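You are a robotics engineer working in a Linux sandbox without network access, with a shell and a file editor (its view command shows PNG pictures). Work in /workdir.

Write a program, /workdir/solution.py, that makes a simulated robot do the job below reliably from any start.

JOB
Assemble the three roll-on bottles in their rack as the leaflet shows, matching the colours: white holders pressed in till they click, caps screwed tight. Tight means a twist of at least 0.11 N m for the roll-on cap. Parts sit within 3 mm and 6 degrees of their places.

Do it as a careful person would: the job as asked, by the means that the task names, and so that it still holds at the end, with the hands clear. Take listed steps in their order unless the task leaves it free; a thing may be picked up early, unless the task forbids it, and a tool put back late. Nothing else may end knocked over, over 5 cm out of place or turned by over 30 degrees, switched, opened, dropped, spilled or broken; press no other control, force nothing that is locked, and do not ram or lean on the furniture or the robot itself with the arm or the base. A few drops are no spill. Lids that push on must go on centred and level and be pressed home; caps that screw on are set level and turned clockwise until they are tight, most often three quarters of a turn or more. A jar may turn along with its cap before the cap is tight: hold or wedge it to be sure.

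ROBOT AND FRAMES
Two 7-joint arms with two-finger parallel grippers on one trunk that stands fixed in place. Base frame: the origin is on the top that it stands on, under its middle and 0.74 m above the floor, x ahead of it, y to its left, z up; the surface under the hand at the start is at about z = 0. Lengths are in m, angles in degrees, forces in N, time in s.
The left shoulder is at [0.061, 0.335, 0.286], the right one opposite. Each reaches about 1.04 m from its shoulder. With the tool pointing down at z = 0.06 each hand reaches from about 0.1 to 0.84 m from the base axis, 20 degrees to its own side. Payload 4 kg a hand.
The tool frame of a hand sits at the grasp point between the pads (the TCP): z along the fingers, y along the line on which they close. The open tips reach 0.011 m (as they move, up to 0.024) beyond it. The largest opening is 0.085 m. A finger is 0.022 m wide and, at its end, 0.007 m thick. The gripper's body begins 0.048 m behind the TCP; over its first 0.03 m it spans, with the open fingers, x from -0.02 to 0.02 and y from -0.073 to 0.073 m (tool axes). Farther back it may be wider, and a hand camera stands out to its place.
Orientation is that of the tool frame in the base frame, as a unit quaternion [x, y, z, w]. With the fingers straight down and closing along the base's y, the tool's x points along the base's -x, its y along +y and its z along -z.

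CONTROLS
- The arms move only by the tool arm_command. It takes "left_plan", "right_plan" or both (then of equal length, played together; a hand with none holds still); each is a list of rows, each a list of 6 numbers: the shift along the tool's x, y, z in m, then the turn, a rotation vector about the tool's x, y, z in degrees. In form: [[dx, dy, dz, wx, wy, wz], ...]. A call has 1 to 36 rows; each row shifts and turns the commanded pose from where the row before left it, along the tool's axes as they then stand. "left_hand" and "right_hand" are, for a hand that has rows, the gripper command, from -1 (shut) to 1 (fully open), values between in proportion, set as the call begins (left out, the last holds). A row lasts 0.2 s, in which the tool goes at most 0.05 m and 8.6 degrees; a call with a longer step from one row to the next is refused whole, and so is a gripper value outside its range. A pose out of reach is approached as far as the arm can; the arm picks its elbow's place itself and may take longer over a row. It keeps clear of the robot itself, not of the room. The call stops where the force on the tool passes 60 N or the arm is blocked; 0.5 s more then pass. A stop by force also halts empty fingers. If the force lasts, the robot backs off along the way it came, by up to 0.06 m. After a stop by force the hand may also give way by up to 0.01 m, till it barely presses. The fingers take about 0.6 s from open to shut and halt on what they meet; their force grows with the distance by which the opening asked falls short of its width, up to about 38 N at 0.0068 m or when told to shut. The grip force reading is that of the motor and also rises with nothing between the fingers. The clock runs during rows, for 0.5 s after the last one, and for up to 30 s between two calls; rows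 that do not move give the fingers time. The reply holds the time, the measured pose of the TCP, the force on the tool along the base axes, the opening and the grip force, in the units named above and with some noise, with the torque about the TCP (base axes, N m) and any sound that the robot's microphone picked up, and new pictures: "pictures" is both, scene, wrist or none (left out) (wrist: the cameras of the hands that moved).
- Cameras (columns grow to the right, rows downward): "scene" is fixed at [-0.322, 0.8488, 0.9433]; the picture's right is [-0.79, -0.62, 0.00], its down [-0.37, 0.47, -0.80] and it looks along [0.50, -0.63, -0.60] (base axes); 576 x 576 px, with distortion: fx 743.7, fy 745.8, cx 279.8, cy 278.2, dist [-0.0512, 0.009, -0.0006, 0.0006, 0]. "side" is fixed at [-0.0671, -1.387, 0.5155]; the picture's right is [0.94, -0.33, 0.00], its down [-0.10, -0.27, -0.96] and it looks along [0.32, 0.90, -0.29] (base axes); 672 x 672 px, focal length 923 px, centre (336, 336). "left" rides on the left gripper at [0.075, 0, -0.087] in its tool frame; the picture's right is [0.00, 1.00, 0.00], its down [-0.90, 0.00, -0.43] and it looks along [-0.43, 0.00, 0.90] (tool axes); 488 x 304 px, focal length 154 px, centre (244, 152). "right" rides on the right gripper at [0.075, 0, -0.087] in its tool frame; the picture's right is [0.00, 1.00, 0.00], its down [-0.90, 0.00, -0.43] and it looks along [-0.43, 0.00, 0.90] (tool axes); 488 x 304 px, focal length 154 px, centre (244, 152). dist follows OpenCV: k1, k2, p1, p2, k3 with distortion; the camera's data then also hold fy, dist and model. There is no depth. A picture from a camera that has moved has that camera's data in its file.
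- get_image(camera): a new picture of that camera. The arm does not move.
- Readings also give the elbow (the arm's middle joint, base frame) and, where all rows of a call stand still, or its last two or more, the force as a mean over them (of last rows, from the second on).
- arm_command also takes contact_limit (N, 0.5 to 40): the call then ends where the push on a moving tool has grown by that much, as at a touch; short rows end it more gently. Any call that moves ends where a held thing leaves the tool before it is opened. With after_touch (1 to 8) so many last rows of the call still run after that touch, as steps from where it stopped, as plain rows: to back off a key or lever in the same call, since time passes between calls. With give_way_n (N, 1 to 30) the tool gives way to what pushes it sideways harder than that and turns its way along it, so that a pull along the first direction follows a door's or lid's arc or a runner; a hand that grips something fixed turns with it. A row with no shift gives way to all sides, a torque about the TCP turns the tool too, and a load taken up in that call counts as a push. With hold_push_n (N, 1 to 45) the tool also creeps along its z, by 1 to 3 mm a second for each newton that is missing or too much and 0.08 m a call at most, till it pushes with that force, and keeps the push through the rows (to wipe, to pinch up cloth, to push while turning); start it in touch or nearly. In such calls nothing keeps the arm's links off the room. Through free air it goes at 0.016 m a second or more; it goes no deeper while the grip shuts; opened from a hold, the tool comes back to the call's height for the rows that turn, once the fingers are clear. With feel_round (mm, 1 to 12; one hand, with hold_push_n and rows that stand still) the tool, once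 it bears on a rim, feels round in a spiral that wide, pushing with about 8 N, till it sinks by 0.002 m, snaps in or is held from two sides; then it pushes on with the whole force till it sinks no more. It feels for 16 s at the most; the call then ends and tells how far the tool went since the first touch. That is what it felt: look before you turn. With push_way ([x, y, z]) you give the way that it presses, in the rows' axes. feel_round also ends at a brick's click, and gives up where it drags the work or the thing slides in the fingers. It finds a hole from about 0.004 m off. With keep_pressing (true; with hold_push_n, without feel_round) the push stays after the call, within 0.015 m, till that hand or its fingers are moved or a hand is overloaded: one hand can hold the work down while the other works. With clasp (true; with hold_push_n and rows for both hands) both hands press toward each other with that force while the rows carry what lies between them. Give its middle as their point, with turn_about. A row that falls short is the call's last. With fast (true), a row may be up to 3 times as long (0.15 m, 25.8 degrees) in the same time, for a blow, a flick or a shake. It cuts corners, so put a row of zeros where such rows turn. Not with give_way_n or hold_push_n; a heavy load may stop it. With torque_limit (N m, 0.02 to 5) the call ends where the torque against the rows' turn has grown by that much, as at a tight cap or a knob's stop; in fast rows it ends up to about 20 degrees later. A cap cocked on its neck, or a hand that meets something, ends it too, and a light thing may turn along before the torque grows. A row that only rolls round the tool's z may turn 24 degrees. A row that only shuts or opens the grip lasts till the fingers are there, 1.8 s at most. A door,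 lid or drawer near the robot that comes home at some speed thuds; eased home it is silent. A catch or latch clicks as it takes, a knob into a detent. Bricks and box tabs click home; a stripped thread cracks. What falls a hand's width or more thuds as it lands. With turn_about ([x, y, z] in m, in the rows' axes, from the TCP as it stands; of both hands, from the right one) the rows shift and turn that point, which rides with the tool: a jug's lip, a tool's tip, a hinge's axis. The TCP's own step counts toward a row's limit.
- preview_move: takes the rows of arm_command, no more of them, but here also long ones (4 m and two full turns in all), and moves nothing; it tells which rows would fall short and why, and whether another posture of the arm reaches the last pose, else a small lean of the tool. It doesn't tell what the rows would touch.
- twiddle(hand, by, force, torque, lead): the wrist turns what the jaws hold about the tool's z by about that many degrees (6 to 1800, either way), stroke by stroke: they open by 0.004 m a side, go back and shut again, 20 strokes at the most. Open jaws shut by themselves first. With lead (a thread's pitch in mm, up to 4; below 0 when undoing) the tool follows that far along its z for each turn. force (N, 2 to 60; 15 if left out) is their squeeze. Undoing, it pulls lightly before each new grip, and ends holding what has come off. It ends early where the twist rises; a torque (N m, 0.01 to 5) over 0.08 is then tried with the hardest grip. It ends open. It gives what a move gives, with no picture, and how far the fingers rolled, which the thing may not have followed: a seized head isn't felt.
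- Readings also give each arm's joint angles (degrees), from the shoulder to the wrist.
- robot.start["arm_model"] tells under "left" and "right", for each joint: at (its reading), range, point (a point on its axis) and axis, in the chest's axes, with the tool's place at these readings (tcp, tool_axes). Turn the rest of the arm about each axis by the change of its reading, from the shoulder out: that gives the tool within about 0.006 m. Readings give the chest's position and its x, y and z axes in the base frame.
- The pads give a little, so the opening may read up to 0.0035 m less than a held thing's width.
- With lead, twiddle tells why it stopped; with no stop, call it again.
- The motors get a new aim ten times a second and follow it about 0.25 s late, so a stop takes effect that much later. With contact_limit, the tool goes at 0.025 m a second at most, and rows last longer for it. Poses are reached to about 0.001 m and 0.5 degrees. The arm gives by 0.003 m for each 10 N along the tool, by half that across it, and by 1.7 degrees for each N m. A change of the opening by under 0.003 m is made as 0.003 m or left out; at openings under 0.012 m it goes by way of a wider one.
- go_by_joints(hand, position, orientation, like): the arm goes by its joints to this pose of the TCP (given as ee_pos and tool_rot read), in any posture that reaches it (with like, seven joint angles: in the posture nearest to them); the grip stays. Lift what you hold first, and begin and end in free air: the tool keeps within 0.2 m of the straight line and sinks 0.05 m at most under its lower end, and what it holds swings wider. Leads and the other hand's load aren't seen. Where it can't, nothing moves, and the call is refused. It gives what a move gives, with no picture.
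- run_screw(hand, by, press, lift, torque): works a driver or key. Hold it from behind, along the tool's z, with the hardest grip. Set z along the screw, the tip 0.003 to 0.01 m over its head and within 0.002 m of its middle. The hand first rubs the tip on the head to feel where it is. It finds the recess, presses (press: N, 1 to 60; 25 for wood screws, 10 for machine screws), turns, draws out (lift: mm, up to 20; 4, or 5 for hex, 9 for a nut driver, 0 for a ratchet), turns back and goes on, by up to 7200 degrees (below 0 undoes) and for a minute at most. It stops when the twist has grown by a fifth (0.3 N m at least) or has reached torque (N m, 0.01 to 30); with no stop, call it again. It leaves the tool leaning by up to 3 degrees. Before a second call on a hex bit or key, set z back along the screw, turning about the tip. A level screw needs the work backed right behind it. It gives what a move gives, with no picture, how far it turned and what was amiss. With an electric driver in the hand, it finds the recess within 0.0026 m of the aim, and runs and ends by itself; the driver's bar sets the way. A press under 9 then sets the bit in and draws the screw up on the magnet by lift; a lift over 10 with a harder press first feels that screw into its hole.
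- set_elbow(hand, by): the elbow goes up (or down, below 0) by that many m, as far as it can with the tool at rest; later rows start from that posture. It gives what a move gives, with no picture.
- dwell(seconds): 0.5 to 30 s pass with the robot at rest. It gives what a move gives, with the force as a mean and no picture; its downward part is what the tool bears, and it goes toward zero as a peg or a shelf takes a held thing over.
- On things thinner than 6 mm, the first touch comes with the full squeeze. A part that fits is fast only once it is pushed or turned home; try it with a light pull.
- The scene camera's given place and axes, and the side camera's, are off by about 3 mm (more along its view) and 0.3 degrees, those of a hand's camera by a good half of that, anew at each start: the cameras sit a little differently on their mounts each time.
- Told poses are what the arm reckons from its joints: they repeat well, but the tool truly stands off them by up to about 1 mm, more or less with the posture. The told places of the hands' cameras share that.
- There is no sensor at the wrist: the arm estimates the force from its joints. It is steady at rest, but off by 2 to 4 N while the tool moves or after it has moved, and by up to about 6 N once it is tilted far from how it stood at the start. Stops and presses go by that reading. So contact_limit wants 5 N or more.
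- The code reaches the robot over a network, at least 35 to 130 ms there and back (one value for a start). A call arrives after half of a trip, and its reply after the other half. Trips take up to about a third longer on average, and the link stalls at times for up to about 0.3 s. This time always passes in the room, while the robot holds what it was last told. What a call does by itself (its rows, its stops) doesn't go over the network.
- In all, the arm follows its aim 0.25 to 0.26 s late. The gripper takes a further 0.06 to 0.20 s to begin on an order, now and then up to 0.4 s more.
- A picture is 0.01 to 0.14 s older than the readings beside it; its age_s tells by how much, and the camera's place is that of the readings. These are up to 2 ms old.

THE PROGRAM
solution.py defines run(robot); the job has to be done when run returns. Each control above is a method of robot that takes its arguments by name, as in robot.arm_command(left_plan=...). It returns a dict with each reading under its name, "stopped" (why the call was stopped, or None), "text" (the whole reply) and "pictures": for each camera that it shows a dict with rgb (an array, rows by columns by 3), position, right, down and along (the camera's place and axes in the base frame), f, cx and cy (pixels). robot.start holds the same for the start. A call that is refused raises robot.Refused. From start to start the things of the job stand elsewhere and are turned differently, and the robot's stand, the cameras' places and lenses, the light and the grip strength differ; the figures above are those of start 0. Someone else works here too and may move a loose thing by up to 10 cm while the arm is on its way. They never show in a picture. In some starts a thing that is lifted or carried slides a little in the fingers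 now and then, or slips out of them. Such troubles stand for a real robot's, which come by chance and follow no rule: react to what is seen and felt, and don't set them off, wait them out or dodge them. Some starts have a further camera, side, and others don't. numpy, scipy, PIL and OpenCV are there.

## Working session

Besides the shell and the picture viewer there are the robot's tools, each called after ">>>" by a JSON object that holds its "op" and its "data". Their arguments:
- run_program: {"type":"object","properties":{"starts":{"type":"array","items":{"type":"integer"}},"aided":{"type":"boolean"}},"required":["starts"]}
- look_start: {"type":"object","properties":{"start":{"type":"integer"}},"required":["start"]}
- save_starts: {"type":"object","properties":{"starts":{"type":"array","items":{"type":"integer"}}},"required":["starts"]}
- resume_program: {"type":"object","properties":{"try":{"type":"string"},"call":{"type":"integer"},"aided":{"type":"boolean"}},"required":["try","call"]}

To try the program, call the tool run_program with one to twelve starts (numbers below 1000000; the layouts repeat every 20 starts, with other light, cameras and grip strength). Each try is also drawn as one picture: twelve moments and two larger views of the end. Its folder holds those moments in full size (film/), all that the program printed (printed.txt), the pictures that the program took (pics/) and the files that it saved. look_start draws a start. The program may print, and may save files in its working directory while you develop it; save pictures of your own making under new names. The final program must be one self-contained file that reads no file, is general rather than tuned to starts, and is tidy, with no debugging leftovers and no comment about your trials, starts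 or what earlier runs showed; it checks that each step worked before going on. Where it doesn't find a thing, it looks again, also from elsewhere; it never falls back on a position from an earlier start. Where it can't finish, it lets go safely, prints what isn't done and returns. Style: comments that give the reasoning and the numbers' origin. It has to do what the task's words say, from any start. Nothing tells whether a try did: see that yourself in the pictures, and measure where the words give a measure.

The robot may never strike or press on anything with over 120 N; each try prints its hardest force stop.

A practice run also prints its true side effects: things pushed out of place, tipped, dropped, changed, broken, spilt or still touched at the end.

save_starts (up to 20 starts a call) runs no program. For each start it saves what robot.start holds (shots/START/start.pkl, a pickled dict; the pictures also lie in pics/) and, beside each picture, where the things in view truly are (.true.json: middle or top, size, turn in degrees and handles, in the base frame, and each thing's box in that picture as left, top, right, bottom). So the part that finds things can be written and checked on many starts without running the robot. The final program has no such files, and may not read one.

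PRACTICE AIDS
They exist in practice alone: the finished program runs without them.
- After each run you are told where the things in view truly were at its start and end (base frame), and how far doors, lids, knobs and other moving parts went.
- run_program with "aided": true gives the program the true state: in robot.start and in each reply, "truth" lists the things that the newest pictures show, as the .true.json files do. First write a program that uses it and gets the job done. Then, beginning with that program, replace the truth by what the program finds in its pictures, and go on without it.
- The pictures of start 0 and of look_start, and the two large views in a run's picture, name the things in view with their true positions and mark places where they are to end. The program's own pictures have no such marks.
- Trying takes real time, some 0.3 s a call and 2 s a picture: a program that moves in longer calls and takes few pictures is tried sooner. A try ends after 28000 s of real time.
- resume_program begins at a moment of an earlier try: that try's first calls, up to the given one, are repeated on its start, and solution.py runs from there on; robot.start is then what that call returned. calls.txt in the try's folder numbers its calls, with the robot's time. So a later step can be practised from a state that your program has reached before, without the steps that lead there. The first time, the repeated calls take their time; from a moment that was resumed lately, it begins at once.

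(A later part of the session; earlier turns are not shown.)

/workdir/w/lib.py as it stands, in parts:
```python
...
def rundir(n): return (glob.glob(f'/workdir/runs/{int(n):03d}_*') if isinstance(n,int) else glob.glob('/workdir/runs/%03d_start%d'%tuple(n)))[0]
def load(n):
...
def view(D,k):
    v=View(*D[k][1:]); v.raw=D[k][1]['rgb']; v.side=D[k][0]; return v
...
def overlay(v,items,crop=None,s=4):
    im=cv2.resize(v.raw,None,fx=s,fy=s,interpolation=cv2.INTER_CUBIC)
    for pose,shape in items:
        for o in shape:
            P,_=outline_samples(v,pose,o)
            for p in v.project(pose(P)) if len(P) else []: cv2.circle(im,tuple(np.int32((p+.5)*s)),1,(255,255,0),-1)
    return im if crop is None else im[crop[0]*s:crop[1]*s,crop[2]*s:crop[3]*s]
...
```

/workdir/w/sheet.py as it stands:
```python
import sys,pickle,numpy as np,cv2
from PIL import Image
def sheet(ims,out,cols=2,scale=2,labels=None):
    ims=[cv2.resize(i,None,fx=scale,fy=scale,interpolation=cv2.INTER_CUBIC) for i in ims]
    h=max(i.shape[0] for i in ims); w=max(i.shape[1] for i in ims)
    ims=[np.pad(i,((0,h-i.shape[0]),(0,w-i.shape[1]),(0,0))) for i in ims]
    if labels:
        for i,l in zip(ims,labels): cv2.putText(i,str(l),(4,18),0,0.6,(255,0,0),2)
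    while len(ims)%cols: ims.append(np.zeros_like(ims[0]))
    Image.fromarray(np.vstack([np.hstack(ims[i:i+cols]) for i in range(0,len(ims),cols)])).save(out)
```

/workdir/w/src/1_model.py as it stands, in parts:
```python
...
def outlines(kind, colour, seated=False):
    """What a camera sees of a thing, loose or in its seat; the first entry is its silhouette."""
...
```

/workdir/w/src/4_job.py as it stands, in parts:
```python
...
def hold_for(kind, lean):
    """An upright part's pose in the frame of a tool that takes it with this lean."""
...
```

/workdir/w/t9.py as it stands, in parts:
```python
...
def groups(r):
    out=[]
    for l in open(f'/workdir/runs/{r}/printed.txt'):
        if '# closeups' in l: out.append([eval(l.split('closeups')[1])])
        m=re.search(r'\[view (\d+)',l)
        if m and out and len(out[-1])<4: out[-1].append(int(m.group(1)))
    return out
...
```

```bash
cd /workdir/w; sed -n 370,700p src/4_job.py
```

```text
        return self.cheapest(options, thing)

    @staticmethod
    def cheapest(options, thing):
        cost, *plan = min(options, key=lambda option: option[0], default=[np.inf])
        note("plan", round(cost, 1))
        if cost == np.inf:
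            raise Trouble(f"the {thing} is out of reach")
        return plan

    def seize(self, arm, thing, held):
        """Look once more from just above a part, and close the fingers on it with this hold."""
        width, tool = WIDTH[thing.kind], thing.pose * held.inv()
        over_top = UP * (thing.surface[:, 2].max() - tool(UP * FINGER_TIP)[2] + 0.008)
        arm.travel(tool.shifted(over_top + UP * 0.018), CLEAR + FINGER_TIP, width + 0.02)
        self.misses.append((thing.middle, heading_of(tool.rot)))
        seen = refine([arm.look()], thing, cover=[self.rack_block()] + self.stacks(0.002))
        note("close", seen.pose.pos, (seen.middle - thing.middle) * 1000, round(wrap(seen.pose.yaw - thing.pose.yaw), 1), round(seen.score, 2))
        if seen.score < SEEN:
            raise Trouble(f"the {thing} is not where it was")
        tool = seen.pose * held.inv()
        arm.move(tool.shifted(over_top), opening=width + ROOM)
        if arm.move(tool, contact_limit=TOUCH) and arm.pose.pos[2] > tool.pos[2] + 0.0025:
            raise Trouble(f"the fingers met something on the way to the {thing}")
        arm.grip(width - 0.008)
        if abs(arm.opening - width) > 0.004:
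            raise Trouble(f"the fingers missed the {thing}")
        self.misses.pop()
        # The fingers centre the part between them; the rest is as the tool really stands.
        self.load = Load(replace(thing, pose=Pose(arm.pose.inv()(seen.pose.pos) * [1, 0, 1], held.rot)), tool)

    def pick(self, arm, kind, colour):
        """Take the part of that kind for that bottle, after standing it up if it has fallen over."""
        for _ in range(4):
            thing, others = self.find(arm, kind, shade(kind, colour))
            if thing.pose.tilt <= 10:
                break
            print(f"Standing up the fallen {thing}.")
            thing, held, pose = self.plan_turn(arm, thing, others, self.bare_places(arm))
            self.seize(arm, thing, held)
            self.set_down(arm, pose * self.load.part.pose.inv())
        else:
            raise Trouble(f"the {thing} doesn't stay upright")
        self.seize(arm, *self.plan_grip(arm, thing, colour, others))
        part = self.load.part
        if kind == "ball":  # it is upright however the hand leans
            lean = min(LEANS, key=lambda lean: lean + self.seat_heading(arm, hold_for(kind, lean), kind, colour)[0])
            part.pose = posed(kind, part.middle, hold_for(kind, lean).rot)
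        self.load.lie = lie_in_hand(arm.look(), part)
        if self.load.lie is None:
            self.let_go(arm)
            raise Trouble(f"the {thing} doesn't sit right in the fingers")

    def holds_load(self, arm):
        return self.load is not None and arm.opening > WIDTH[self.load.part.kind] - 0.005

    def check_load(self, arm, view):
        part = self.load.part
        if not self.holds_load(arm):
            raise Trouble(f"the {part} slipped out of the fingers")
        lie = lie_in_hand(view, part)
        # Two pictures of a part that kept its place differ by up to 1.5 mm.
        if lie is None or abs(lie - self.load.lie) > 0.0025:
            raise Trouble(f"the {part} slid in the fingers")

    def set_down(self, arm, tool):
        """Carry the load to just over that pose of the tool, lower it to a touch and let go."""
        arm.travel(tool.shifted(UP * 0.025), CLEAR + 0.06)
        arm.move(tool.shifted(UP * -0.008), contact_limit=TOUCH)
        self.last_place = arm.pose(self.load.part.middle)
        self.let_go(arm)

    def let_go(self, arm):
        arm.grip(min(arm.opening + 0.013, OPEN))
        self.load = None

    def empty_hand(self, arm):
        """After a mishap, what is still in the hand goes back to where it came from; true if it did."""
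        try:
            if self.holds_load(arm):
                self.set_down(arm, self.load.origin)
                return True
        except (Trouble, self.robot.Refused) as trouble:
            print(f"Couldn't put the {self.load.part} back: {trouble}.")
            if self.holds_load(arm):
                arm.rise(-arm.aim.pos[2], contact_limit=TOUCH)
        if self.load:  # a move ends where its load leaves the fingers
            self.last_place = arm.pose(self.load.part.middle)
        self.let_go(arm)
        return False

    # -- putting parts in

    def lower(self, arm, tool_at, start, end):
        """Line up with the foot at `start`, then go down to a touch."""
        # Moves of under 1 mm are not made, so each correction goes with a step up or down.
        for above in (0.006, 0.003, 0, 0.003, 0):
            goal = tool_at(start + above)
            stopped = arm.move(goal, rest=1)
            if stopped:
                raise Trouble(f"the {arm.side} arm was stopped over the rack ({stopped})")
            if not above and apart(arm.pose.pos, goal.pos) < 0.0007:
                break
        note("lined up", (arm.pose.pos - tool_at(start).pos) * 1000)
        arm.move(tool_at(end), contact_limit=TOUCH)
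        note("foot", arm.pose.pos[2] - tool_at(0).pos[2])
        if self.load and not self.holds_load(arm):
            raise Trouble(f"the {self.load.part} slipped out of the fingers")

    def press(self, arm, force, **options):
        """Push straight down; true if that made something click."""
        arm.follow([], rest=8, hold_push_n=force, push_way=arm.pose.rot.inv().apply(-UP).tolist(), **options)
        note("pressed", force, arm.pose.pos[2], arm.heard)
        return "snap" in arm.heard

    def feel_way_in(self, arm, inside):
        """If the load has caught on a rim, feel round until the tool is lower than that pose."""
        for reach in (3, 4):
            if arm.pose.pos[2] > inside.pos[2]:
                self.press(arm, 6, feel_round=reach)
        if arm.pose.pos[2] > inside.pos[2]:
            raise Trouble(f"the {self.load.part} caught on a rim")

    def put_bottle(self, arm, tool_at):
        self.lower(arm, tool_at, RACK_TOP + 0.004, HOME["bottle"] - 0.004)
        self.feel_way_in(arm, tool_at(HOME["bottle"] + 0.008))
        self.let_go(arm)

    def put_holder(self, arm, tool_at):
        """A holder clicks at 15 to 28 N; from 30 N on it may slide in the fingers."""
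        arm.heard = ""
        self.lower(arm, tool_at, HOME["bottle"] + HEIGHT["bottle"] + 0.004, HOME["holder"] - 0.002)
        clicked = any(self.press(arm, force) for force in (15, 22, 30)) or self.press(arm, 36, feel_round=4)
        self.let_go(arm)
        if not clicked:
            raise Trouble("the holder didn't click")

    def press_holder_home(self, arm, tool_at):
        """Press on a holder that stands in the neck, with fingers that are narrower than its rim."""
        arm.grip(0.013)
        home = HOME["holder"] + HEIGHT["holder"] - GRIP["holder"]
        arm.heard = ""
        self.lower(arm, tool_at, home + 0.014, home - 0.002)
        if not any(self.press(arm, force) or arm.pose.pos[2] < tool_at(home + 0.002).pos[2] for force in (20, 32, 45)):
            raise Trouble("the holder doesn't go home")

    def put_ball(self, arm, tool_at):
        """The finger tips stop 1 mm over the holder's rim, and the ball drops the last 5 mm."""
        tips = tool_at(0)([[side * FINGER_WIDTH / 2, 0, FINGER_TIP] for side in (-1, 1)])[:, 2].min()
        end = HOME["holder"] + HEIGHT["holder"] + 0.001 - tips
        self.lower(arm, tool_at, end + 0.008, end)
        self.let_go(arm)

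    def put_cap(self, arm, tool_at):
        """A cap meets the thread 4 mm over its home.  From 1 mm aside it catches on the holder's rim."""
        self.lower(arm, tool_at, 0.096, HOME["cap"] - 0.002)
        self.feel_way_in(arm, tool_at(HOME["cap"] + 0.009))
        cap, self.load = self.load.part, None  # on the thread, it would lift the bottle with it
        if cap.pose.tilt > 178:
            arm.turn(30, 7, hold_push_n=4)
            self.screw(arm)
        else:  # a leaning hand can't turn it about its axis
            self.let_go(arm)
            self.finish(arm, "cap", cap.colour)

    def screw_cap_home(self, arm, tool_at):
        """Take hold of a cap that stands on its bottle."""
        arm.grip(WIDTH["cap"] + 0.014)
        arm.move(tool_at(HOME["cap"] + 0.005), contact_limit=TOUCH)
        arm.grip(0)
        arm.turn(30, 7, hold_push_n=4, torque_limit=0.3)
        self.screw(arm)

    def finish(self, arm, kind, colour):
        """Bring home a holder or cap that stands on its bottle, with a hand that gets over it upright."""
        action = {"holder": self.press_holder_home, "cap": self.screw_cap_home}.get(kind)
        held = hold_for(kind, 0)
        if not action:
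            return
        if self.seat_heading(arm, held, kind, colour)[0] < np.inf:
            action(arm, self.hover(arm, held, kind, colour))
            return
        other = self.left if arm is self.right else self.right
        arm.go_home()
        try:
            action(other, self.hover(other, held, kind, colour))
        finally:
            self.let_go(other)
            other.go_home()

    def screw(self, arm):
        """A cap takes about one and a half turns.  The square pocket keeps the bottle from turning."""
        for again in range(4):
            reply = arm.take(self.robot.twiddle(hand=arm.side, by=720, torque=0.25, lead=LEAD))
            note("keys", [key for key in reply if "_" not in key])
            # A stop that comes early is believed only when it comes again.
            if self.twist_borne(arm) > TIGHT and (again or reply["fingers rolled"] > 400):
                return
        raise Trouble("the cap doesn't get tight")

    def twist_borne(self, arm):
        """Twist the cap in small steps, so as not to turn the rack, which gives at 0.5 N m.

        The torque reading shifts by 0.1 N m with each move but is steady at rest, so the twist is
        taken as its drop when the fingers open.
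        """
        arm.grip(0)
        free = arm.reading("torque")[2]
        for _ in range(10):
            arm.turn(1.25, 5, rest=3)
            if arm.reading("torque")[2] > free + 0.25:
                break
        loaded = arm.reading("torque")[2]
        self.let_go(arm)
        note("twist", loaded - arm.reading("torque")[2])
        return loaded - arm.reading("torque")[2]

    # -- checking

    def height_at_seat(self, views, kind, colour):
        """By how much the pictures show a part at its seat to stand proud; None if it isn't there.

        A part that is there shows 0.6 and more of its outline, an empty seat up to 0.3.
        """
        shape = outlines(kind, shade(kind, colour), seated=True)
        fits = [fit(views, Pose(self.seat(colour, HOME[kind] + proud), self.rack.rot), shape,
                    [0.0007, 0.0007, 0.002, 0, 0, 1.5 if kind == "bottle" else 0],
                    cover=self.stacks(0.004, but=colour), reaches=(3, 2, 2)) for proud in (0, 0.006, 0.012)]
        best = max(fits, key=lambda found: found.share)
        note("at seat", kind, [(((f.pose.pos - self.seat(colour, HOME[kind])) * 1000).round(1).tolist(), round(f.share, 2), int(f.visible.sum())) for f in fits])
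        # An empty neck is a ring like a holder's rim, but its saturation is over 0.3, not under 0.1.
        neck = kind == "holder" and views[0].saturation(best.pose(circle(0.01, HEIGHT[kind]))) > 0.2
        return best.pose.pos[2] - HOME[kind] if best.share > 0.45 and not neck else None

    def inspect(self, arm, kind, colour):
        """Like height_at_seat, from two sides: that tells a height to 1 mm, one picture only to 3."""
        views = self.views_round(arm, self.seat(colour, 0))
        if not any(self.track_rack(view) for view in views):
            self.look_over_rack(arm)
        return self.height_at_seat(views, kind, colour)

    def stands_proud(self, arm, kind, colour):
        """The same for a part that was just put in; one picture does if it shows the part low enough."""
        proud = None
        if apart(arm.pose.pos, self.seat(colour, 0)) < 0.03:
            arm.rise(max(CLEAR + FINGER_TIP - arm.aim.pos[2], 0), rest=2)
            view = arm.look()
            self.track_rack(view)
            proud = self.height_at_seat([view], kind, colour)
        if proud is None or proud > 0.002:
            proud = self.inspect(arm, kind, colour)
        return proud

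    # -- the whole

    def assemble(self, arm, kind, colour):
        """Put one part in, and see that it is home."""
        put = {"bottle": self.put_bottle, "holder": self.put_holder, "ball": self.put_ball, "cap": self.put_cap}[kind]
        self.misses, self.last_place = [], None
        searches, maybe_in = 0, False
        for _ in range(TRIES):
            note("=====", kind, colour)
            try:
                if maybe_in and self.inspect(arm, kind, colour) is not None:
                    self.finish(arm, kind, colour)
                    limit = 0.006  # touch tells the height better than the pictures do
                else:
                    maybe_in = False
                    self.pick(arm, kind, colour)
                    maybe_in = True
                    put(arm, self.hover(arm, self.load.part.pose, kind, colour))
                    limit = 0.003
                proud = self.stands_proud(arm, kind, colour)
                if proud is None or proud > limit:
                    raise Trouble(f"the pictures don't show the {shade(kind, colour)} {kind} at home")
                self.tops[colour] = HOME[kind] + HEIGHT[kind]
                self.to_do.remove((kind, colour))
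                return
            except (Trouble, self.robot.Refused) as trouble:
                print(f"Mishap: {trouble}.")
                note(arm.look() and "")
                self.fallen = True
                maybe_in &= not self.empty_hand(arm)
                searches += isinstance(trouble, Lost)
                if searches == SEARCHES:
                    return

    def do(self):
        self.right.go_home(height=0.36)
        self.left.go_home(height=0.36)
        self.calibrate(self.right)
        self.right.go_home()
        self.calibrate(self.left)
        for arm, kinds in self.kinds.items():
            self.fallen = False
            for kind, colour in product(kinds, HUES):
                # A part can go in only if those under it are in.
                if next(step for step in self.to_do if step[1] == colour) == (kind, colour):
                    self.assemble(arm, kind, colour)
            arm.go_home()

    def withdraw(self):
        """After a stop: the hands let go and get clear."""
        for arm in self.kinds:
            try:
                arm.grip(min(arm.opening + ROOM, OPEN))
                arm.go_home()
            except (Trouble, self.robot.Refused) as trouble:
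                print(f"The {arm.side} arm stays where it is: {trouble}.")


def run(robot):
    job = Job(robot)
    try:
        job.do()
    except (Trouble, robot.Refused) as trouble:
        print(f"Stopping: {trouble}.")
        job.withdraw()
    for kind, colour in job.to_do:
        print(f"Not done: the {kind} for the {colour} pocket.")
```

```bash
cd /workdir; ls; ls runs 2>/dev/null | tail; cat w/mis.sh w/sumlog.sh; cat w/lib.py
```

```text
pics
runs
shots
solution.py
start0
w
023_start19
023_start9
026_start917
026_start918
026_start921
026_start922
026_start927
026_start928
026_start933
026_start939
#!/bin/bash
for d in "$@"; do echo "== $d"; grep -E "DROP|ASIDE|Mishap|Standing|Stopping|Couldn|Not done|Traceback|Error|^real" /workdir/runs/$d/log.txt | cut -c1-200; done
#!/bin/bash
# brief log of a try
grep -E "^  # (=====|close|in hand|foot|pressed|twist|at seat|calib|plan|bare)|DROP|ASIDE|Mishap|Standing|Stopping|Couldn|Not done|Traceback|Error|heard|rolled|^real|  @" /workdir/runs/$1/log.txt | sed 's/np.float64//g' | cut -c1-${2:-170}
import sys,pickle,glob,numpy as np,cv2,types
from sheet import sheet
src=''.join(open(f).read() for f in sorted(glob.glob('/workdir/w/src/[0-9]*.py')))
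exec(compile(src,'sol','exec'),globals())
np.set_printoptions(precision=4,suppress=True,linewidth=200)
def rundir(n): return (glob.glob(f'/workdir/runs/{int(n):03d}_*') if isinstance(n,int) else glob.glob('/workdir/runs/%03d_start%d'%tuple(n)))[0]
def load(n):
    out={}
    with open(rundir(n)+'/views.pkl','rb') as f:
        while True:
            try: k,side,pic,p,q,w,mp,mq=pickle.load(f)
            except EOFError: break
            out[k]=(side,pic,Pose(p,Rot.from_quat(q)),w,Pose(mp,Rot.from_quat(mq)))
    for side in ('left','right'):
        ks=[k for k in out if out[k][0]==side]
        if ks and np.linalg.norm(out[ks[0]][4].pos)<.02:
            cam=told_pose(out[ks[0]][1]); m=Pose(out[ks[0]][2].pos,cam.rot).inv()*cam
            vs=[View(*out[k][1:4],m) for k in ks[:5]]
            r=spot_rack(vs[0]); r=fit(vs[:1],r,outlines('rack',None),[.005,.005,0,0,0,4]).pose
            f=fit(vs,r,outlines('rack',None),[.005,.005,0,0,0,4],mount_spread=[.002]*3+[.25]*3)
            print('recal',side,f.pose.pos,round(f.pose.yaw,2),f.share,f.mount.pos)
            for k in ks: out[k]=out[k][:4]+(f.mount,)
    return out
def view(D,k):
    v=View(*D[k][1:]); v.raw=D[k][1]['rgb']; v.side=D[k][0]; return v
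def show(n,ks,crop=(90,240,164,324),cols=4,scale=2.6,out='/workdir/w/z.png'):
    D=load(n); sheet([D[k][1]['rgb'][crop[0]:crop[1],crop[2]:crop[3]] for k in ks],out,cols,scale,ks)
def overlay(v,items,crop=None,s=4):
    im=cv2.resize(v.raw,None,fx=s,fy=s,interpolation=cv2.INTER_CUBIC)
    for pose,shape in items:
        for o in shape:
            P,_=outline_samples(v,pose,o)
            for p in v.project(pose(P)) if len(P) else []: cv2.circle(im,tuple(np.int32((p+.5)*s)),1,(255,255,0),-1)
    return im if crop is None else im[crop[0]*s:crop[1]*s,crop[2]*s:crop[3]*s]
def note(*a): print('  #',*a)
def truths(n):
    out={}
    with open(rundir(n)+'/truth.pkl','rb') as f:
        while True:
            try: k,T=pickle.load(f)
            except EOFError: break
            out[k]=T
    return out
NAMES={'roll-on bottle':'bottle','ball holder':'holder','roller ball':'ball','roll-on cap':'cap'}
def inhand(n):
    """(k, view, kind, colour, true pose, first) for each in-hand picture"""
    import re
    D=load(n); T=truths(n); out=[]; k=None; first=True
    for l in open(sorted(glob.glob(rundir(n)+'/[lp][or]*.txt'))[0]):
        m=re.search(r'===== (\w+) (\w+)',l)
        if m: kind,col=m.groups(); first=True
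        m=re.search(r'\[view (\d+)',l)
        if m: k=int(m.group(1))
        if '# in hand' in l:
            v=view(D,k)
            c=[t for t in T[k] if NAMES.get(t['name'])==kind]
            t=min(c,key=lambda t:np.linalg.norm(np.array(t['centre'])-v.tool([0,0,.02])))
            p=np.array(t['centre'])-UP*HEIGHT[kind]/2
            out.append((k,v,kind,'white' if kind=='holder' else col,upright(*p,heading_of(v.tool.rot)),first)); first=False
    return out
```

```bash
cd /workdir; awk '/===== cap/{p=1} p' runs/026_start927/log.txt | cut -c1-260 | head -150
```

```text
  # ===== cap pink
      483.3 r [ 349.8 -280.2  270.5] h-0.1 l0.2 w29.5 g0.0 F[-1.0, -1.8, 0.1] T-0.07 q[ 15   1   6 113   0  66  -9] 
      485.0 r [ 350.3 -279.5  269.6] h-0.1 l0.3 w84.8 g0.0 F[-1.1, 0.0, 0.7] T-0.05 q[ 15   1   5 113   0  66 -10] 
    [view 73 right]
      487.6 r [ 350.2 -440.7  269.8] h-0.2 l0.2 w84.8 g0.0 F[-0.9, -0.5, -0.4] T-0.04 q[-18   3   3 111   0  66  21] 
      488.8 r [ 349.6 -439.4  270.6] h0.3 l0.3 w84.8 g0.0 F[-1.2, -0.2, 0.6] T-0.11 q[-18   3   3 111   0  66  22] 
    [view 74 right]
  # all [('green cap', [364.0, -238.0, 23.0], 0, 0, 1.0, 64), ('pink cap', [365.0, -167.0, 23.0], 0, 0, 1.0, 71), ('violet cap', [365.0, -311.0, 23.0], 0, 0, 0.95, 56)]
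  # plan 0.0
      492.3 r [ 364.3 -167.   142.1] h29.7 l0.2 w84.8 g0.0 F[0.1, -0.3, -0.8] T-0.01 q[ 27  19  -1 119   0  42   1] 
      493.8 r [ 365.4 -166.6   91.4] h30.3 l0.2 w50.8 g0.0 F[-1.4, -0.1, 1.3] T-0.05 q[ 27  25  -1 123   1  32   1] 
    [view 75 right]
  # close [ 0.3647 -0.1661  0.005 ] [-0.141   0.7719  0.    ] 0.0 1.0
      495.2 r [ 364.9 -166.2   72.8] h30.3 l0.2 w42.8 g0.1 F[-1.9, -0.1, 0.7] T-0.03 q[ 27  28  -1 124   1  28   1] 
      497.1 r [ 364.7 -166.5   43. ] h30.3 l0.2 w42.8 g0.0 F[-0.6, 0.3, -0.3] T0.0 q[ 27  32  -1 125   2  23   1] 
      498.9 r [ 364.7 -166.5   43.2] h30.3 l0.2 w30.7 g39.2 F[-0.9, 0.1, -0.4] T-0.04 q[ 27  32  -1 125   1  23   1] 
    [view 76 right]
  # in hand -3.2 0.67
      500.4 r [ 365.4 -166.4  156.6] h30.3 l0.2 w30.7 g39.4 F[1.2, 0.9, -0.3] T-0.09 q[ 26  17  -2 118   1  45   1] 
      503.5 r [272.9 222.  155.5] h105.6 l0.2 w30.7 g39.1 F[-0.1, 0.1, 0.4] T0.01 q[68 45 -2 66  1 68 36] 
      504.8 r [273.  221.6 156.9] h106.0 l0.1 w30.7 g39.0 F[0.6, -0.7, -0.2] T0.0 q[68 45 -2 66  1 68 36] 
    [view 77 right]
  # in hand -3.1 0.56
  # rack [-0.3863  0.1697  0.    ] 0.02 1.0 199.0
      506.0 r [273.4 222.1 140.7] h106.0 l0.1 w30.7 g38.6 F[-0.6, 1.2, 0.4] T0.01 q[68 46 -2 68  1 66 36] 
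      507.0 r [272.7 221.5 137. ] h105.5 l0.3 w30.7 g39.2 F[0.9, 0.8, 1.1] T-0.07 q[68 46 -2 68  2 66 36] 
      508.0 r [272.9 222.4 134.1] h106.0 l0.1 w30.7 g39.4 F[-0.5, -1.0, -1.3] T0.06 q[68 47 -2 68  2 66 36] 
  # lined up [ 0.1547  0.4075 -0.0999]
      510.1 r [272.7 222.1 107.6] h105.8 l0.0 w30.7 g39.6 F[-0.3, 0.5, 1.1] T0.07 q[68 48 -2 70  2 62 36] stopped in row 1 (right hand): the force on the tool changed by as much as was asked; the commanded pose now lies on the row's line, as far along as the t
  # foot 0.06940008739423575
      511.7 r [273.3 222.5 107.2] h75.7 l0.3 w30.7 g39.5 F[-2.4, -0.1, 1.7] T0.06 q[71 48  5 70 -4 62 10] 
      556.1 r [271.9 222.4 103.4] h-27.4 l0.0 w46.0 g0.1 F[0.4, 0.1, -0.8] T-0.03 q[ 78  49  18  70 -15  63 -86] fingers rolled: 518.0 | strokes: 5 | stopped: the twist at the wrist rose to the torque asked for
  # keys ['stopped', 'text', 't', 'chest position', 'chest axes', 'fingers rolled', 'strokes', 'pictures']
      558.0 r [271.9 222.5 103.5] h-27.4 l0.0 w31.2 g39.2 F[0.4, 0.2, -0.7] T-0.03 q[ 78  49  18  70 -15  63 -86] 
      559.4 r [271.9 222.5 103.4] h-28.9 l0.1 w31.2 g39.7 F[-1.4, 2.0, -2.7] T-0.11 q[ 78  49  18  70 -16  63 -87] 
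      560.8 r [271.9 222.6 103.4] h-29.9 l0.1 w31.2 g40.0 F[-0.5, 0.8, -1.2] T-0.1 q[ 78  49  19  71 -16  63 -88] 
      562.2 r [271.9 222.4 103.5] h-30.9 l0.2 w31.2 g39.8 F[-3.1, 1.4, -0.1] T0.05 q[ 78  49  19  71 -16  62 -89] 
      563.6 r [272.  222.3 103.5] h-31.7 l0.2 w31.2 g39.7 F[-1.3, 0.2, -0.7] T0.41 q[ 78  49  19  71 -16  63 -90] 
      565.5 r [272.3 222.2 103.5] h-32.6 l0.2 w43.9 g0.1 F[-2.0, -1.8, -0.1] T-0.07 q[ 78  49  19  71 -16  63 -90] 
  # twist 0.48
      566.7 r [272.9 222.5 142.3] h-32.6 l0.2 w43.9 g0.0 F[0.8, 0.1, -1.6] T-0.02 q[ 78  47  20  68 -16  68 -91] 
    [view 78 right]
  # rack [ 0.475  -0.3511  0.    ] -0.09 0.95 19.0
  # at seat cap [([0.5, -0.4, 1.0], np.float64(0.54), 115), ([1.0, -0.6, 1.9], np.float64(0.55), 116), ([-0.1, -0.2, 11.7], np.float64(0.16), 124)]
  # ===== cap green
      571.8 r [ 349.9 -280.2  269.7] h-0.3 l0.3 w43.9 g0.0 F[-0.1, 1.0, -0.6] T-0.05 q[ 15   1   6 113   0  66  -9] 
      573.0 r [ 349.9 -280.   270.6] h0.2 l0.3 w85.2 g0.0 F[-1.3, 1.8, 1.5] T-0.04 q[ 16   1   6 113   0  66 -10] 
    [view 79 right]
      575.5 r [ 349.9 -439.7  270.2] h0.2 l0.0 w85.2 g0.1 F[-0.4, 1.2, 1.2] T-0.04 q[-17   3   4 111   0  66  21] 
      576.7 r [ 349.9 -439.7  270.1] h-0.3 l0.1 w85.2 g0.0 F[-1.5, 0.3, 1.5] T-0.03 q[-17   3   4 111   0  66  21] 
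    [view 80 right]
  # all [('green cap', [365.0, -238.0, 23.0], 0, 0, 1.01, 65), ('violet cap', [365.0, -311.0, 23.0], 0, 0, 0.93, 54)]
  # plan 0.1
      579.5 r [ 363.9 -238.2  141.2] h14.9 l0.3 w85.2 g0.1 F[-1.7, -2.1, 0.7] T-0.05 q[ 16  16   0 124   0  40  -2] 
      581.0 r [ 366.1 -238.7   91.7] h14.9 l0.3 w51.2 g0.1 F[-1.7, -0.9, 1.0] T-0.08 q[ 16  23   0 128   0  30  -1] 
    [view 81 right]
  # close [ 0.3641 -0.2383  0.005 ] [-0.5151  0.1466  0.    ] 0.0 1.0
      582.5 r [ 363.  -238.2   73.3] h15.1 l0.2 w43.2 g0.0 F[1.5, -0.7, 0.8] T-0.12 q[ 17  25   0 129   0  26  -2] 
      584.3 r [ 364.1 -238.3   42.6] h15.1 l0.2 w43.2 g0.0 F[-1.0, 0.3, 1.6] T0.07 q[ 17  30   0 130   0  20  -2] 
      586.1 r [ 364.1 -238.4   42.7] h15.1 l0.1 w30.4 g38.8 F[-1.3, 0.1, 1.6] T0.05 q[ 17  30   0 130   0  20  -2] 
    [view 82 right]
  # in hand -1.2 0.88
      587.5 r [ 363.5 -238.6  156. ] h15.1 l0.3 w30.4 g38.9 F[0.8, 0.2, -0.4] T-0.04 q[ 16  14   0 123   0  43  -2] 
      590.9 r [215.8 188.6 155.7] h91.0 l0.0 w30.4 g39.5 F[1.7, -1.2, -0.6] T-0.13 q[74 39  1 79 -1 62 18] 
      592.1 r [216.2 188.3 155.8] h90.8 l0.0 w30.4 g39.0 F[1.7, -1.2, -0.6] T-0.12 q[74 39  1 79 -1 62 18] 
    [view 83 right]
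  # in hand -0.5 0.84
  # rack [ 0.4623 -0.1283  0.    ] -0.03 1.0 214.0
      593.3 r [216.7 187.2 139.9] h90.8 l0.0 w30.4 g38.8 F[0.4, -0.2, -1.0] T-0.03 q[74 40  1 81 -1 60 18] 
      594.3 r [216.7 187.6 136.5] h90.8 l0.0 w30.4 g39.0 F[0.4, 0.6, -0.6] T-0.08 q[74 40  1 81 -1 59 18] 
      595.3 r [216.1 188.2 133.5] h90.8 l0.0 w30.4 g39.0 F[-0.2, -0.7, 0.1] T-0.07 q[74 40  1 81 -1 59 18] 
  # lined up [-0.4069  0.1396 -0.1997]
      597.6 r [216.8 188.3 107.3] h90.3 l0.0 w30.4 g38.9 F[1.2, -0.7, -0.8] T-0.06 q[74 42  1 82 -1 55 18] stopped in row 1 (right hand): the force on the tool changed by as much as was asked; the commanded pose now lies on the row's line, as far along as the 
  # foot 0.06960026339640164
      599.2 r [216.4 188.6 107. ] h60.7 l0.3 w30.4 g39.5 F[0.3, 0.1, 4.8] T0.08 q[78 43  8 82 -7 56 -7] 
      643.4 r [215.8 188.1 105.1] h-40.9 l0.3 w46.0 g0.2 F[-1.1, 0.6, 0.4] T-0.03 q[  86   44   22   83  -19   57 -100] fingers rolled: 492.0 | strokes: 5 | stopped: the twist at the wrist rose to the torque asked for
  # keys ['stopped', 'text', 't', 'chest position', 'chest axes', 'fingers rolled', 'strokes', 'pictures']
      645.0 r [215.8 188.1 105.1] h-40.9 l0.3 w30.7 g40.4 F[-1.2, 0.6, 0.7] T-0.02 q[  86   44   22   83  -19   57 -100] 
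      646.4 r [215.8 188.1 105.1] h-42.2 l0.3 w30.7 g39.4 F[-1.5, -0.1, 0.8] T-0.06 q[  86   44   23   83  -19   57 -101] 
      647.8 r [215.8 187.9 105.2] h-43.4 l0.4 w30.7 g40.1 F[-1.0, -0.9, 1.2] T-0.14 q[  86   44   23   83  -19   57 -102] 
      649.3 r [215.7 187.8 105.2] h-44.3 l0.4 w30.7 g40.2 F[-1.0, -0.7, -0.5] T0.16 q[  86   44   23   83  -19   57 -102] 
      650.7 r [215.6 187.8 105.2] h-45.4 l0.3 w30.7 g39.6 F[0.0, -0.6, -0.5] T0.19 q[  86   44   24   83  -20   57 -103] 
      652.1 r [215.5 187.8 105.1] h-46.7 l0.4 w30.7 g39.9 F[0.0, -0.3, -0.1] T0.18 q[  86   44   24   83  -20   57 -104] 
      653.6 r [215.5 187.7 105.1] h-48.3 l0.3 w30.7 g39.4 F[0.6, -0.7, -0.1] T0.14 q[  87   44   24   84  -20   57 -106] 
      655.0 r [215.5 187.7 105.2] h-49.4 l0.3 w30.4 g40.3 F[0.5, -1.9, -1.5] T0.11 q[  87   44   24   84  -20   57 -107] 
      656.4 r [215.5 187.6 105.2] h-50.4 l0.3 w30.4 g40.0 F[0.7, -2.0, -0.8] T0.19 q[  87   44   25   84  -21   57 -108] 
      657.8 r [215.8 187.4 105.2] h-51.6 l0.3 w30.4 g39.7 F[0.0, -0.2, -1.1] T0.08 q[  87   44   25   84  -21   57 -109] 
      659.2 r [215.7 187.8 105.2] h-53.1 l0.3 w30.4 g39.7 F[0.2, -1.2, 0.4] T0.21 q[  88   44   25   84  -21   57 -110] 
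      661.1 r [215.7 187.7 105.1] h-53.6 l0.3 w43.2 g0.1 F[-0.1, -0.9, 0.6] T0.0 q[  88   44   26   84  -21   57 -110] 
  # twist 0.21
      662.3 r [215.6 188.2 142.4] h-53.6 l0.3 w43.2 g0.1 F[-0.4, -0.4, 1.4] T0.01 q[  88   41   26   81  -20   62 -112] 
    [view 84 right]
  # rack [-0.4352  1.971   0.    ] -0.69 0.65 13.0
  # at seat cap [([-1.0, -0.4, -0.5], np.float64(0.68), 114), ([-0.7, -0.8, 0.3], np.float64(0.68), 115), ([-0.3, -0.6, 10.4], np.float64(0.22), 123)]
  # ===== cap violet
      668.4 r [ 350.1 -280.3  270. ] h-0.2 l0.1 w43.2 g0.1 F[-0.1, 0.6, 0.8] T-0.01 q[ 19   1  10 113   0  66 -10] 
      669.6 r [ 350.  -280.3  270. ] h0.2 l0.1 w85.2 g0.1 F[0.1, 0.3, 1.6] T-0.04 q[ 19   1  10 113   0  66  -9] 
    [view 85 right]
      672.4 r [ 350.1 -440.2  269.6] h0.1 l0.3 w85.2 g0.0 F[0.2, 0.7, 0.0] T-0.02 q[-14   3   7 111   0  66  22] 
      673.6 r [ 350.1 -439.7  270.7] h-0.3 l0.4 w85.2 g0.1 F[-0.5, -0.4, -0.2] T-0.03 q[-14   3   7 111   0  66  21] 
    [view 86 right]
  # all [('violet cap', [364.0, -311.0, 23.0], 0, 0, 0.96, 57)]
  # plan 0.1
      676.1 r [ 364.3 -311.1  141.8] h0.0 l0.2 w85.2 g0.0 F[-0.9, -0.9, 1.4] T-0.05 q[  2  14  -2 126   1  40  -4] 
      677.5 r [ 365.  -309.9   91.3] h0.0 l0.2 w51.2 g0.1 F[-0.9, -0.5, -0.2] T-0.13 q[  2  22  -2 130   1  29  -5] 
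    [view 87 right]
  # close [ 0.3637 -0.31    0.005 ] [-0.7379  0.8133  0.    ] 0.0 1.0
      679.0 r [ 363.3 -309.7   72.9] h0.0 l0.3 w43.2 g0.2 F[-1.0, 1.5, 0.8] T-0.07 q[  2  24  -2 131   1  24  -4] 
      680.8 r [ 363.8 -310.    43. ] h0.1 l0.3 w43.2 g0.2 F[0.1, -0.6, -0.3] T0.02 q[  2  30  -1 133   1  18  -4] 
      682.9 r [ 363.9 -310.1   43.2] h0.0 l0.1 w31.2 g39.1 F[1.0, -0.5, -0.3] T-0.01 q[  3  30  -1 132   1  18  -5] 
    [view 88 right]
  # in hand -0.9 0.94
      684.3 r [ 363.3 -309.8  156.3] h0.0 l0.2 w31.2 g38.9 F[0.4, -0.6, 1.4] T0.0 q[  2  12  -2 125   0  43  -4] 
      688.4 r [159.1 154.4 156.5] h90.6 l0.0 w31.2 g39.2 F[-1.0, 0.6, 0.1] T0.03 q[78 33 -1 90  1 57 12] 
      689.6 r [160.6 154.5 155.4] h90.6 l0.0 w31.2 g39.0 F[-1.4, 1.2, 0.2] T-0.01 q[78 34 -1 90  1 57 12] 
    [view 89 right]
  # in hand 0.5 0.92
  # rack [-0.6644 -0.4659  0.    ] -3.14 1.0 252.0
      690.8 r [157.5 157.2 140.1] h88.1 l0.2 w31.2 g38.7 F[0.2, 0.0, -0.4] T0.0 q[79 35  1 91 -1 55 10] 
      691.9 r [157.  156.7 137.8] h87.6 l0.2 w31.2 g39.2 F[0.5, -0.4, 1.5] T0.11 q[79 35  1 91 -1 54 10] 
      692.9 r [157.3 157.  134.2] h87.6 l0.2 w31.2 g39.1 F[-0.1, -1.5, 2.1] T0.0 q[79 35  1 91 -1 54 10] 
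  # lined up [ 0.3143  0.0199 -0.0002]
      695.0 r [156.9 157.8 107.8] h87.6 l0.2 w31.2 g38.8 F[-1.0, -1.7, 2.7] T-0.09 q[79 38  1 92 -1 50 10] stopped in row 1 (right hand): the force on the tool changed by as much as was asked; the commanded pose now lies on the row's line, as far along as the 
  # foot 0.06959978066648197
      696.8 r [157.  157.2 107.7] h57.5 l0.1 w31.2 g39.6 F[-1.7, -0.9, 3.2] T0.0 q[ 84  37   8  93  -7  50 -15] 
      750.1 r [156.8 157.  104.6] h72.5 l0.3 w46.4 g0.1 F[-0.7, 0.7, -0.4] T-0.04 q[ 73  38  -9  92   6  50 -12] fingers rolled: 519.0 | strokes: 6 | stopped: the twist at the wrist rose to the torque asked for
  # keys ['stopped', 'text', 't', 'chest position', 'chest axes', 'fingers rolled', 'strokes', 'pictures']
      752.0 r [156.8 157.  104.6] h72.5 l0.3 w30.4 g39.9 F[-0.7, 0.8, -0.3] T-0.04 q[ 73  38  -9  92   7  50 -12] 
      753.4 r [156.8 157.  104.6] h71.4 l0.3 w30.4 g39.6 F[-1.0, 0.7, -0.3] T-0.03 q[ 73  38  -8  92   6  50 -12] 
      754.8 r [156.9 157.  104.6] h70.0 l0.3 w30.4 g39.8 F[-2.0, 0.8, -0.6] T-0.01 q[ 73  38  -8  92   6  50 -14] 
      756.3 r [156.9 156.9 104.6] h68.9 l0.3 w30.4 g39.4 F[-1.6, 0.1, -0.4] T-0.07 q[ 74  38  -8  92   6  50 -14] 
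      757.7 r [156.8 156.9 104.6] h68.5 l0.3 w30.4 g40.2 F[-1.2, 0.4, -0.5] T0.37 q[ 74  38  -8  92   6  50 -15] 
      759.3 r [156.8 157.  104.6] h67.6 l0.3 w43.2 g0.0 F[-1.8, 0.1, 0.6] T-0.14 q[ 74  38  -7  92   6  50 -16] 
  # twist 0.51
      760.5 r [156.5 156.8 143.1] h67.6 l0.3 w43.2 g0.0 F[-0.3, -0.2, -0.4] T-0.11 q[ 74  35  -8  90   5  55 -15] 
    [view 90 right]
  # rack [0.142  0.1252 0.    ] -0.02 1.0 268.0
  # at seat cap [([-0.1, 0.0, -0.1], np.float64(0.61), 114), ([0.1, 0.5, 0.7], np.float64(0.6), 114), ([-0.2, -0.2, 11.8], np.float64(0.23), 123)]
      761.7 r [157.2 156.5 200.3] h67.6 l0.2 w43.2 g0.0 F[2.0, 0.3, 0.3] T-0.07 q[ 73  31  -8  85   5  64 -15] 
      766.7 r [ 299.7 -429.9  359.9] h20.0 l0.0 w43.2 g0.0 F[0.2, 1.1, -0.2] T-0.02 q[-18  -7   4 104   0  84  42] 
      768.3 r [ 300.  -430.1  359.9] h20.0 l0.0 w84.8 g0.0 F[0.2, 0.0, 0.2] T0.07 q[-18  -7   4 104   0  84  42] 
real 1376 cpu 30
```

```bash
cd /workdir; for d in runs/026_* runs/021_*; do echo $d; grep -E "=====|in hand" $d/log.txt | awk '/=====/{printf "\n%s %s:", $3,$4} /in hand/{printf " %s(%s)", $4,$5}' | grep cap | tr '\n' '|'; echo; done
```

```text
runs/026_start917
cap pink: -3.0(0.79) -2.3(0.62) -2.7(0.57)|cap green: 0.1(0.9) 0.2(0.8)|cap violet: -0.1(0.96) -0.4(0.77)|
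runs/026_start918
cap pink: -1.8(0.88) -1.9(0.66)|cap green: 0.5(0.93) -0.2(0.63)|cap violet: 0.3(0.9) 0.2(0.74)|
runs/026_start921
cap pink: -2.0(0.72) -1.1(0.7)|cap green: -0.6(0.91) -0.0(0.85)|cap violet: -1.0(0.88) -0.9(0.93)|
runs/026_start922
cap pink: -2.8(0.68) -2.6(0.6)|cap green: -0.5(0.9) -0.9(0.67)|cap violet: -0.6(0.89) -0.9(0.74)|
runs/026_start927
cap pink: -3.2(0.67) -3.1(0.56)|cap green: -1.2(0.88) -0.5(0.84)|cap violet: -0.9(0.94) 0.5(0.92)|
runs/026_start928
cap pink: -3.2(0.83) -4.1(0.63)|cap green: -1.1(0.93) -1.1(0.71)|cap violet: 0.0(0.92) 0.4(0.92)|
runs/026_start933
cap pink: -3.0(0.68) -0.7(0.66)|cap green: -0.2(0.93) 1.0(0.88)|cap violet: 0.3(0.95) 2.4(0.98)|
runs/026_start939
cap pink: -2.8(0.79) -2.8(0.56)|cap green: -0.0(0.92) 2.4(0.88)|cap violet: -0.1(0.94) 3.2(0.99)|cap violet: 0.4(0.84) 3.2(0.99)|cap violet: 0.1(0.97) 2.7(0.95)|cap violet: -0.1(0.91) 2.7(0.97)|cap violet: -0.1(0.92) 3.1(0.99)|cap violet: 0.0(0.9) 2.7(0.99)|cap violet: 0.3(0.91) 2.8(0.97)|
runs/021_start20
cap pink: -3.2(0.65) -2.4(0.62)|cap green: -0.7(0.74) 1.3(0.8)|cap violet: -0.3(0.8) 1.6(0.98)|
runs/021_start21
cap pink: -2.6(0.72) -1.9(0.7)|cap green: -0.5(0.91) -0.4(0.84)|cap violet: 0.2(0.61) 0.9(0.85)|
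runs/021_start22
cap pink: -2.4(0.76) -3.5(0.54)|cap green: -1.4(0.74) -1.1(0.66)|cap violet: -0.2(0.84) -0.1(0.9)|
runs/021_start24
cap pink: -2.2(0.76) -1.1(0.62)|cap green: -0.6(0.9) 0.7(0.77)|cap violet: -2.1(0.72) -0.6(0.96)|
runs/021_start27
cap pink:|cap pink: -2.2(0.78) -1.7(0.61)|cap green: 0.1(0.89) 1.0(0.85)|
runs/021_start35
cap pink: -1.7(0.84) -1.1(0.68)|cap green: -1.0(0.74) 1.9(0.86)|cap green:|cap green: 0.1(0.93) 1.7(0.86)|cap violet: -0.2(0.85) 1.8(0.88)|
runs/021_start36
cap pink: -2.3(0.63) -1.9(0.55) -2.2(0.54)|cap green: -0.7(0.77) -0.5(0.7)|cap violet: -0.5(0.84) 0.1(0.78) 0.0(0.77)|
runs/021_start37
cap pink: -1.9(0.73) -1.5(0.59) -1.4(0.61)|cap green: -1.1(0.86) -1.4(0.76)|cap violet: -1.0(0.77) -0.2(0.81)|
```

```bash
cd /workdir/w; grep -E "=====|in hand|\[view" ../runs/026_start939/log.txt | awk '/===== cap/{p=1} p' | grep -B1 "in hand" | grep -v "^--" | paste - - | head -20; cat > t19.py <<'E'
from lib import *
import re
def inh(n):
    out=[];k=None
    for l in open(rundir(n)+'/log.txt'):
        m=re.search(r'===== (\w+) (\w+)',l)
        if m: kind,col=m.groups()
        m=re.search(r'\[view (\d+)',l)
        if m: k=int(m.group(1))
        if '# in hand' in l: out.append((k,kind,col,l.split()[3]))
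    return out
if __name__=='__main__':
    n=(26,939); D=load(n)
    L=[x for x in inh(n) if x[1]=='cap'][:8]
    ims=[]
    for k,kind,col,val in L:
        v=view(D,k)
        pose=v.tool*hold_for('cap',0)
        ims.append(overlay(v,[(pose,outlines('cap',col))],crop=(90,200,184,304),s=4))
    sheet(ims,'/workdir/w/z.png',4,1,[f'{k} {c} {val}' for k,_,c,val in L])
E
python3 t19.py
```

```text
    [view 72 right]	  # in hand -2.8 0.79
    [view 73 right]	  # in hand -2.8 0.56
    [view 80 right]	  # in hand -0.0 0.92
    [view 81 right]	  # in hand 2.4 0.88
    [view 86 right]	  # in hand -0.1 0.94
    [view 87 right]	  # in hand 3.2 0.99
    [view 92 right]	  # in hand 0.4 0.84
    [view 93 right]	  # in hand 3.2 0.99
    [view 98 right]	  # in hand 0.1 0.97
    [view 99 right]	  # in hand 2.7 0.95
    [view 104 right]	  # in hand -0.1 0.91
    [view 105 right]	  # in hand 2.7 0.97
    [view 110 right]	  # in hand -0.1 0.92
    [view 111 right]	  # in hand 3.1 0.99
    [view 116 right]	  # in hand 0.0 0.9
    [view 117 right]	  # in hand 2.7 0.99
    [view 122 right]	  # in hand 0.3 0.91
    [view 123 right]	  # in hand 2.8 0.97
```

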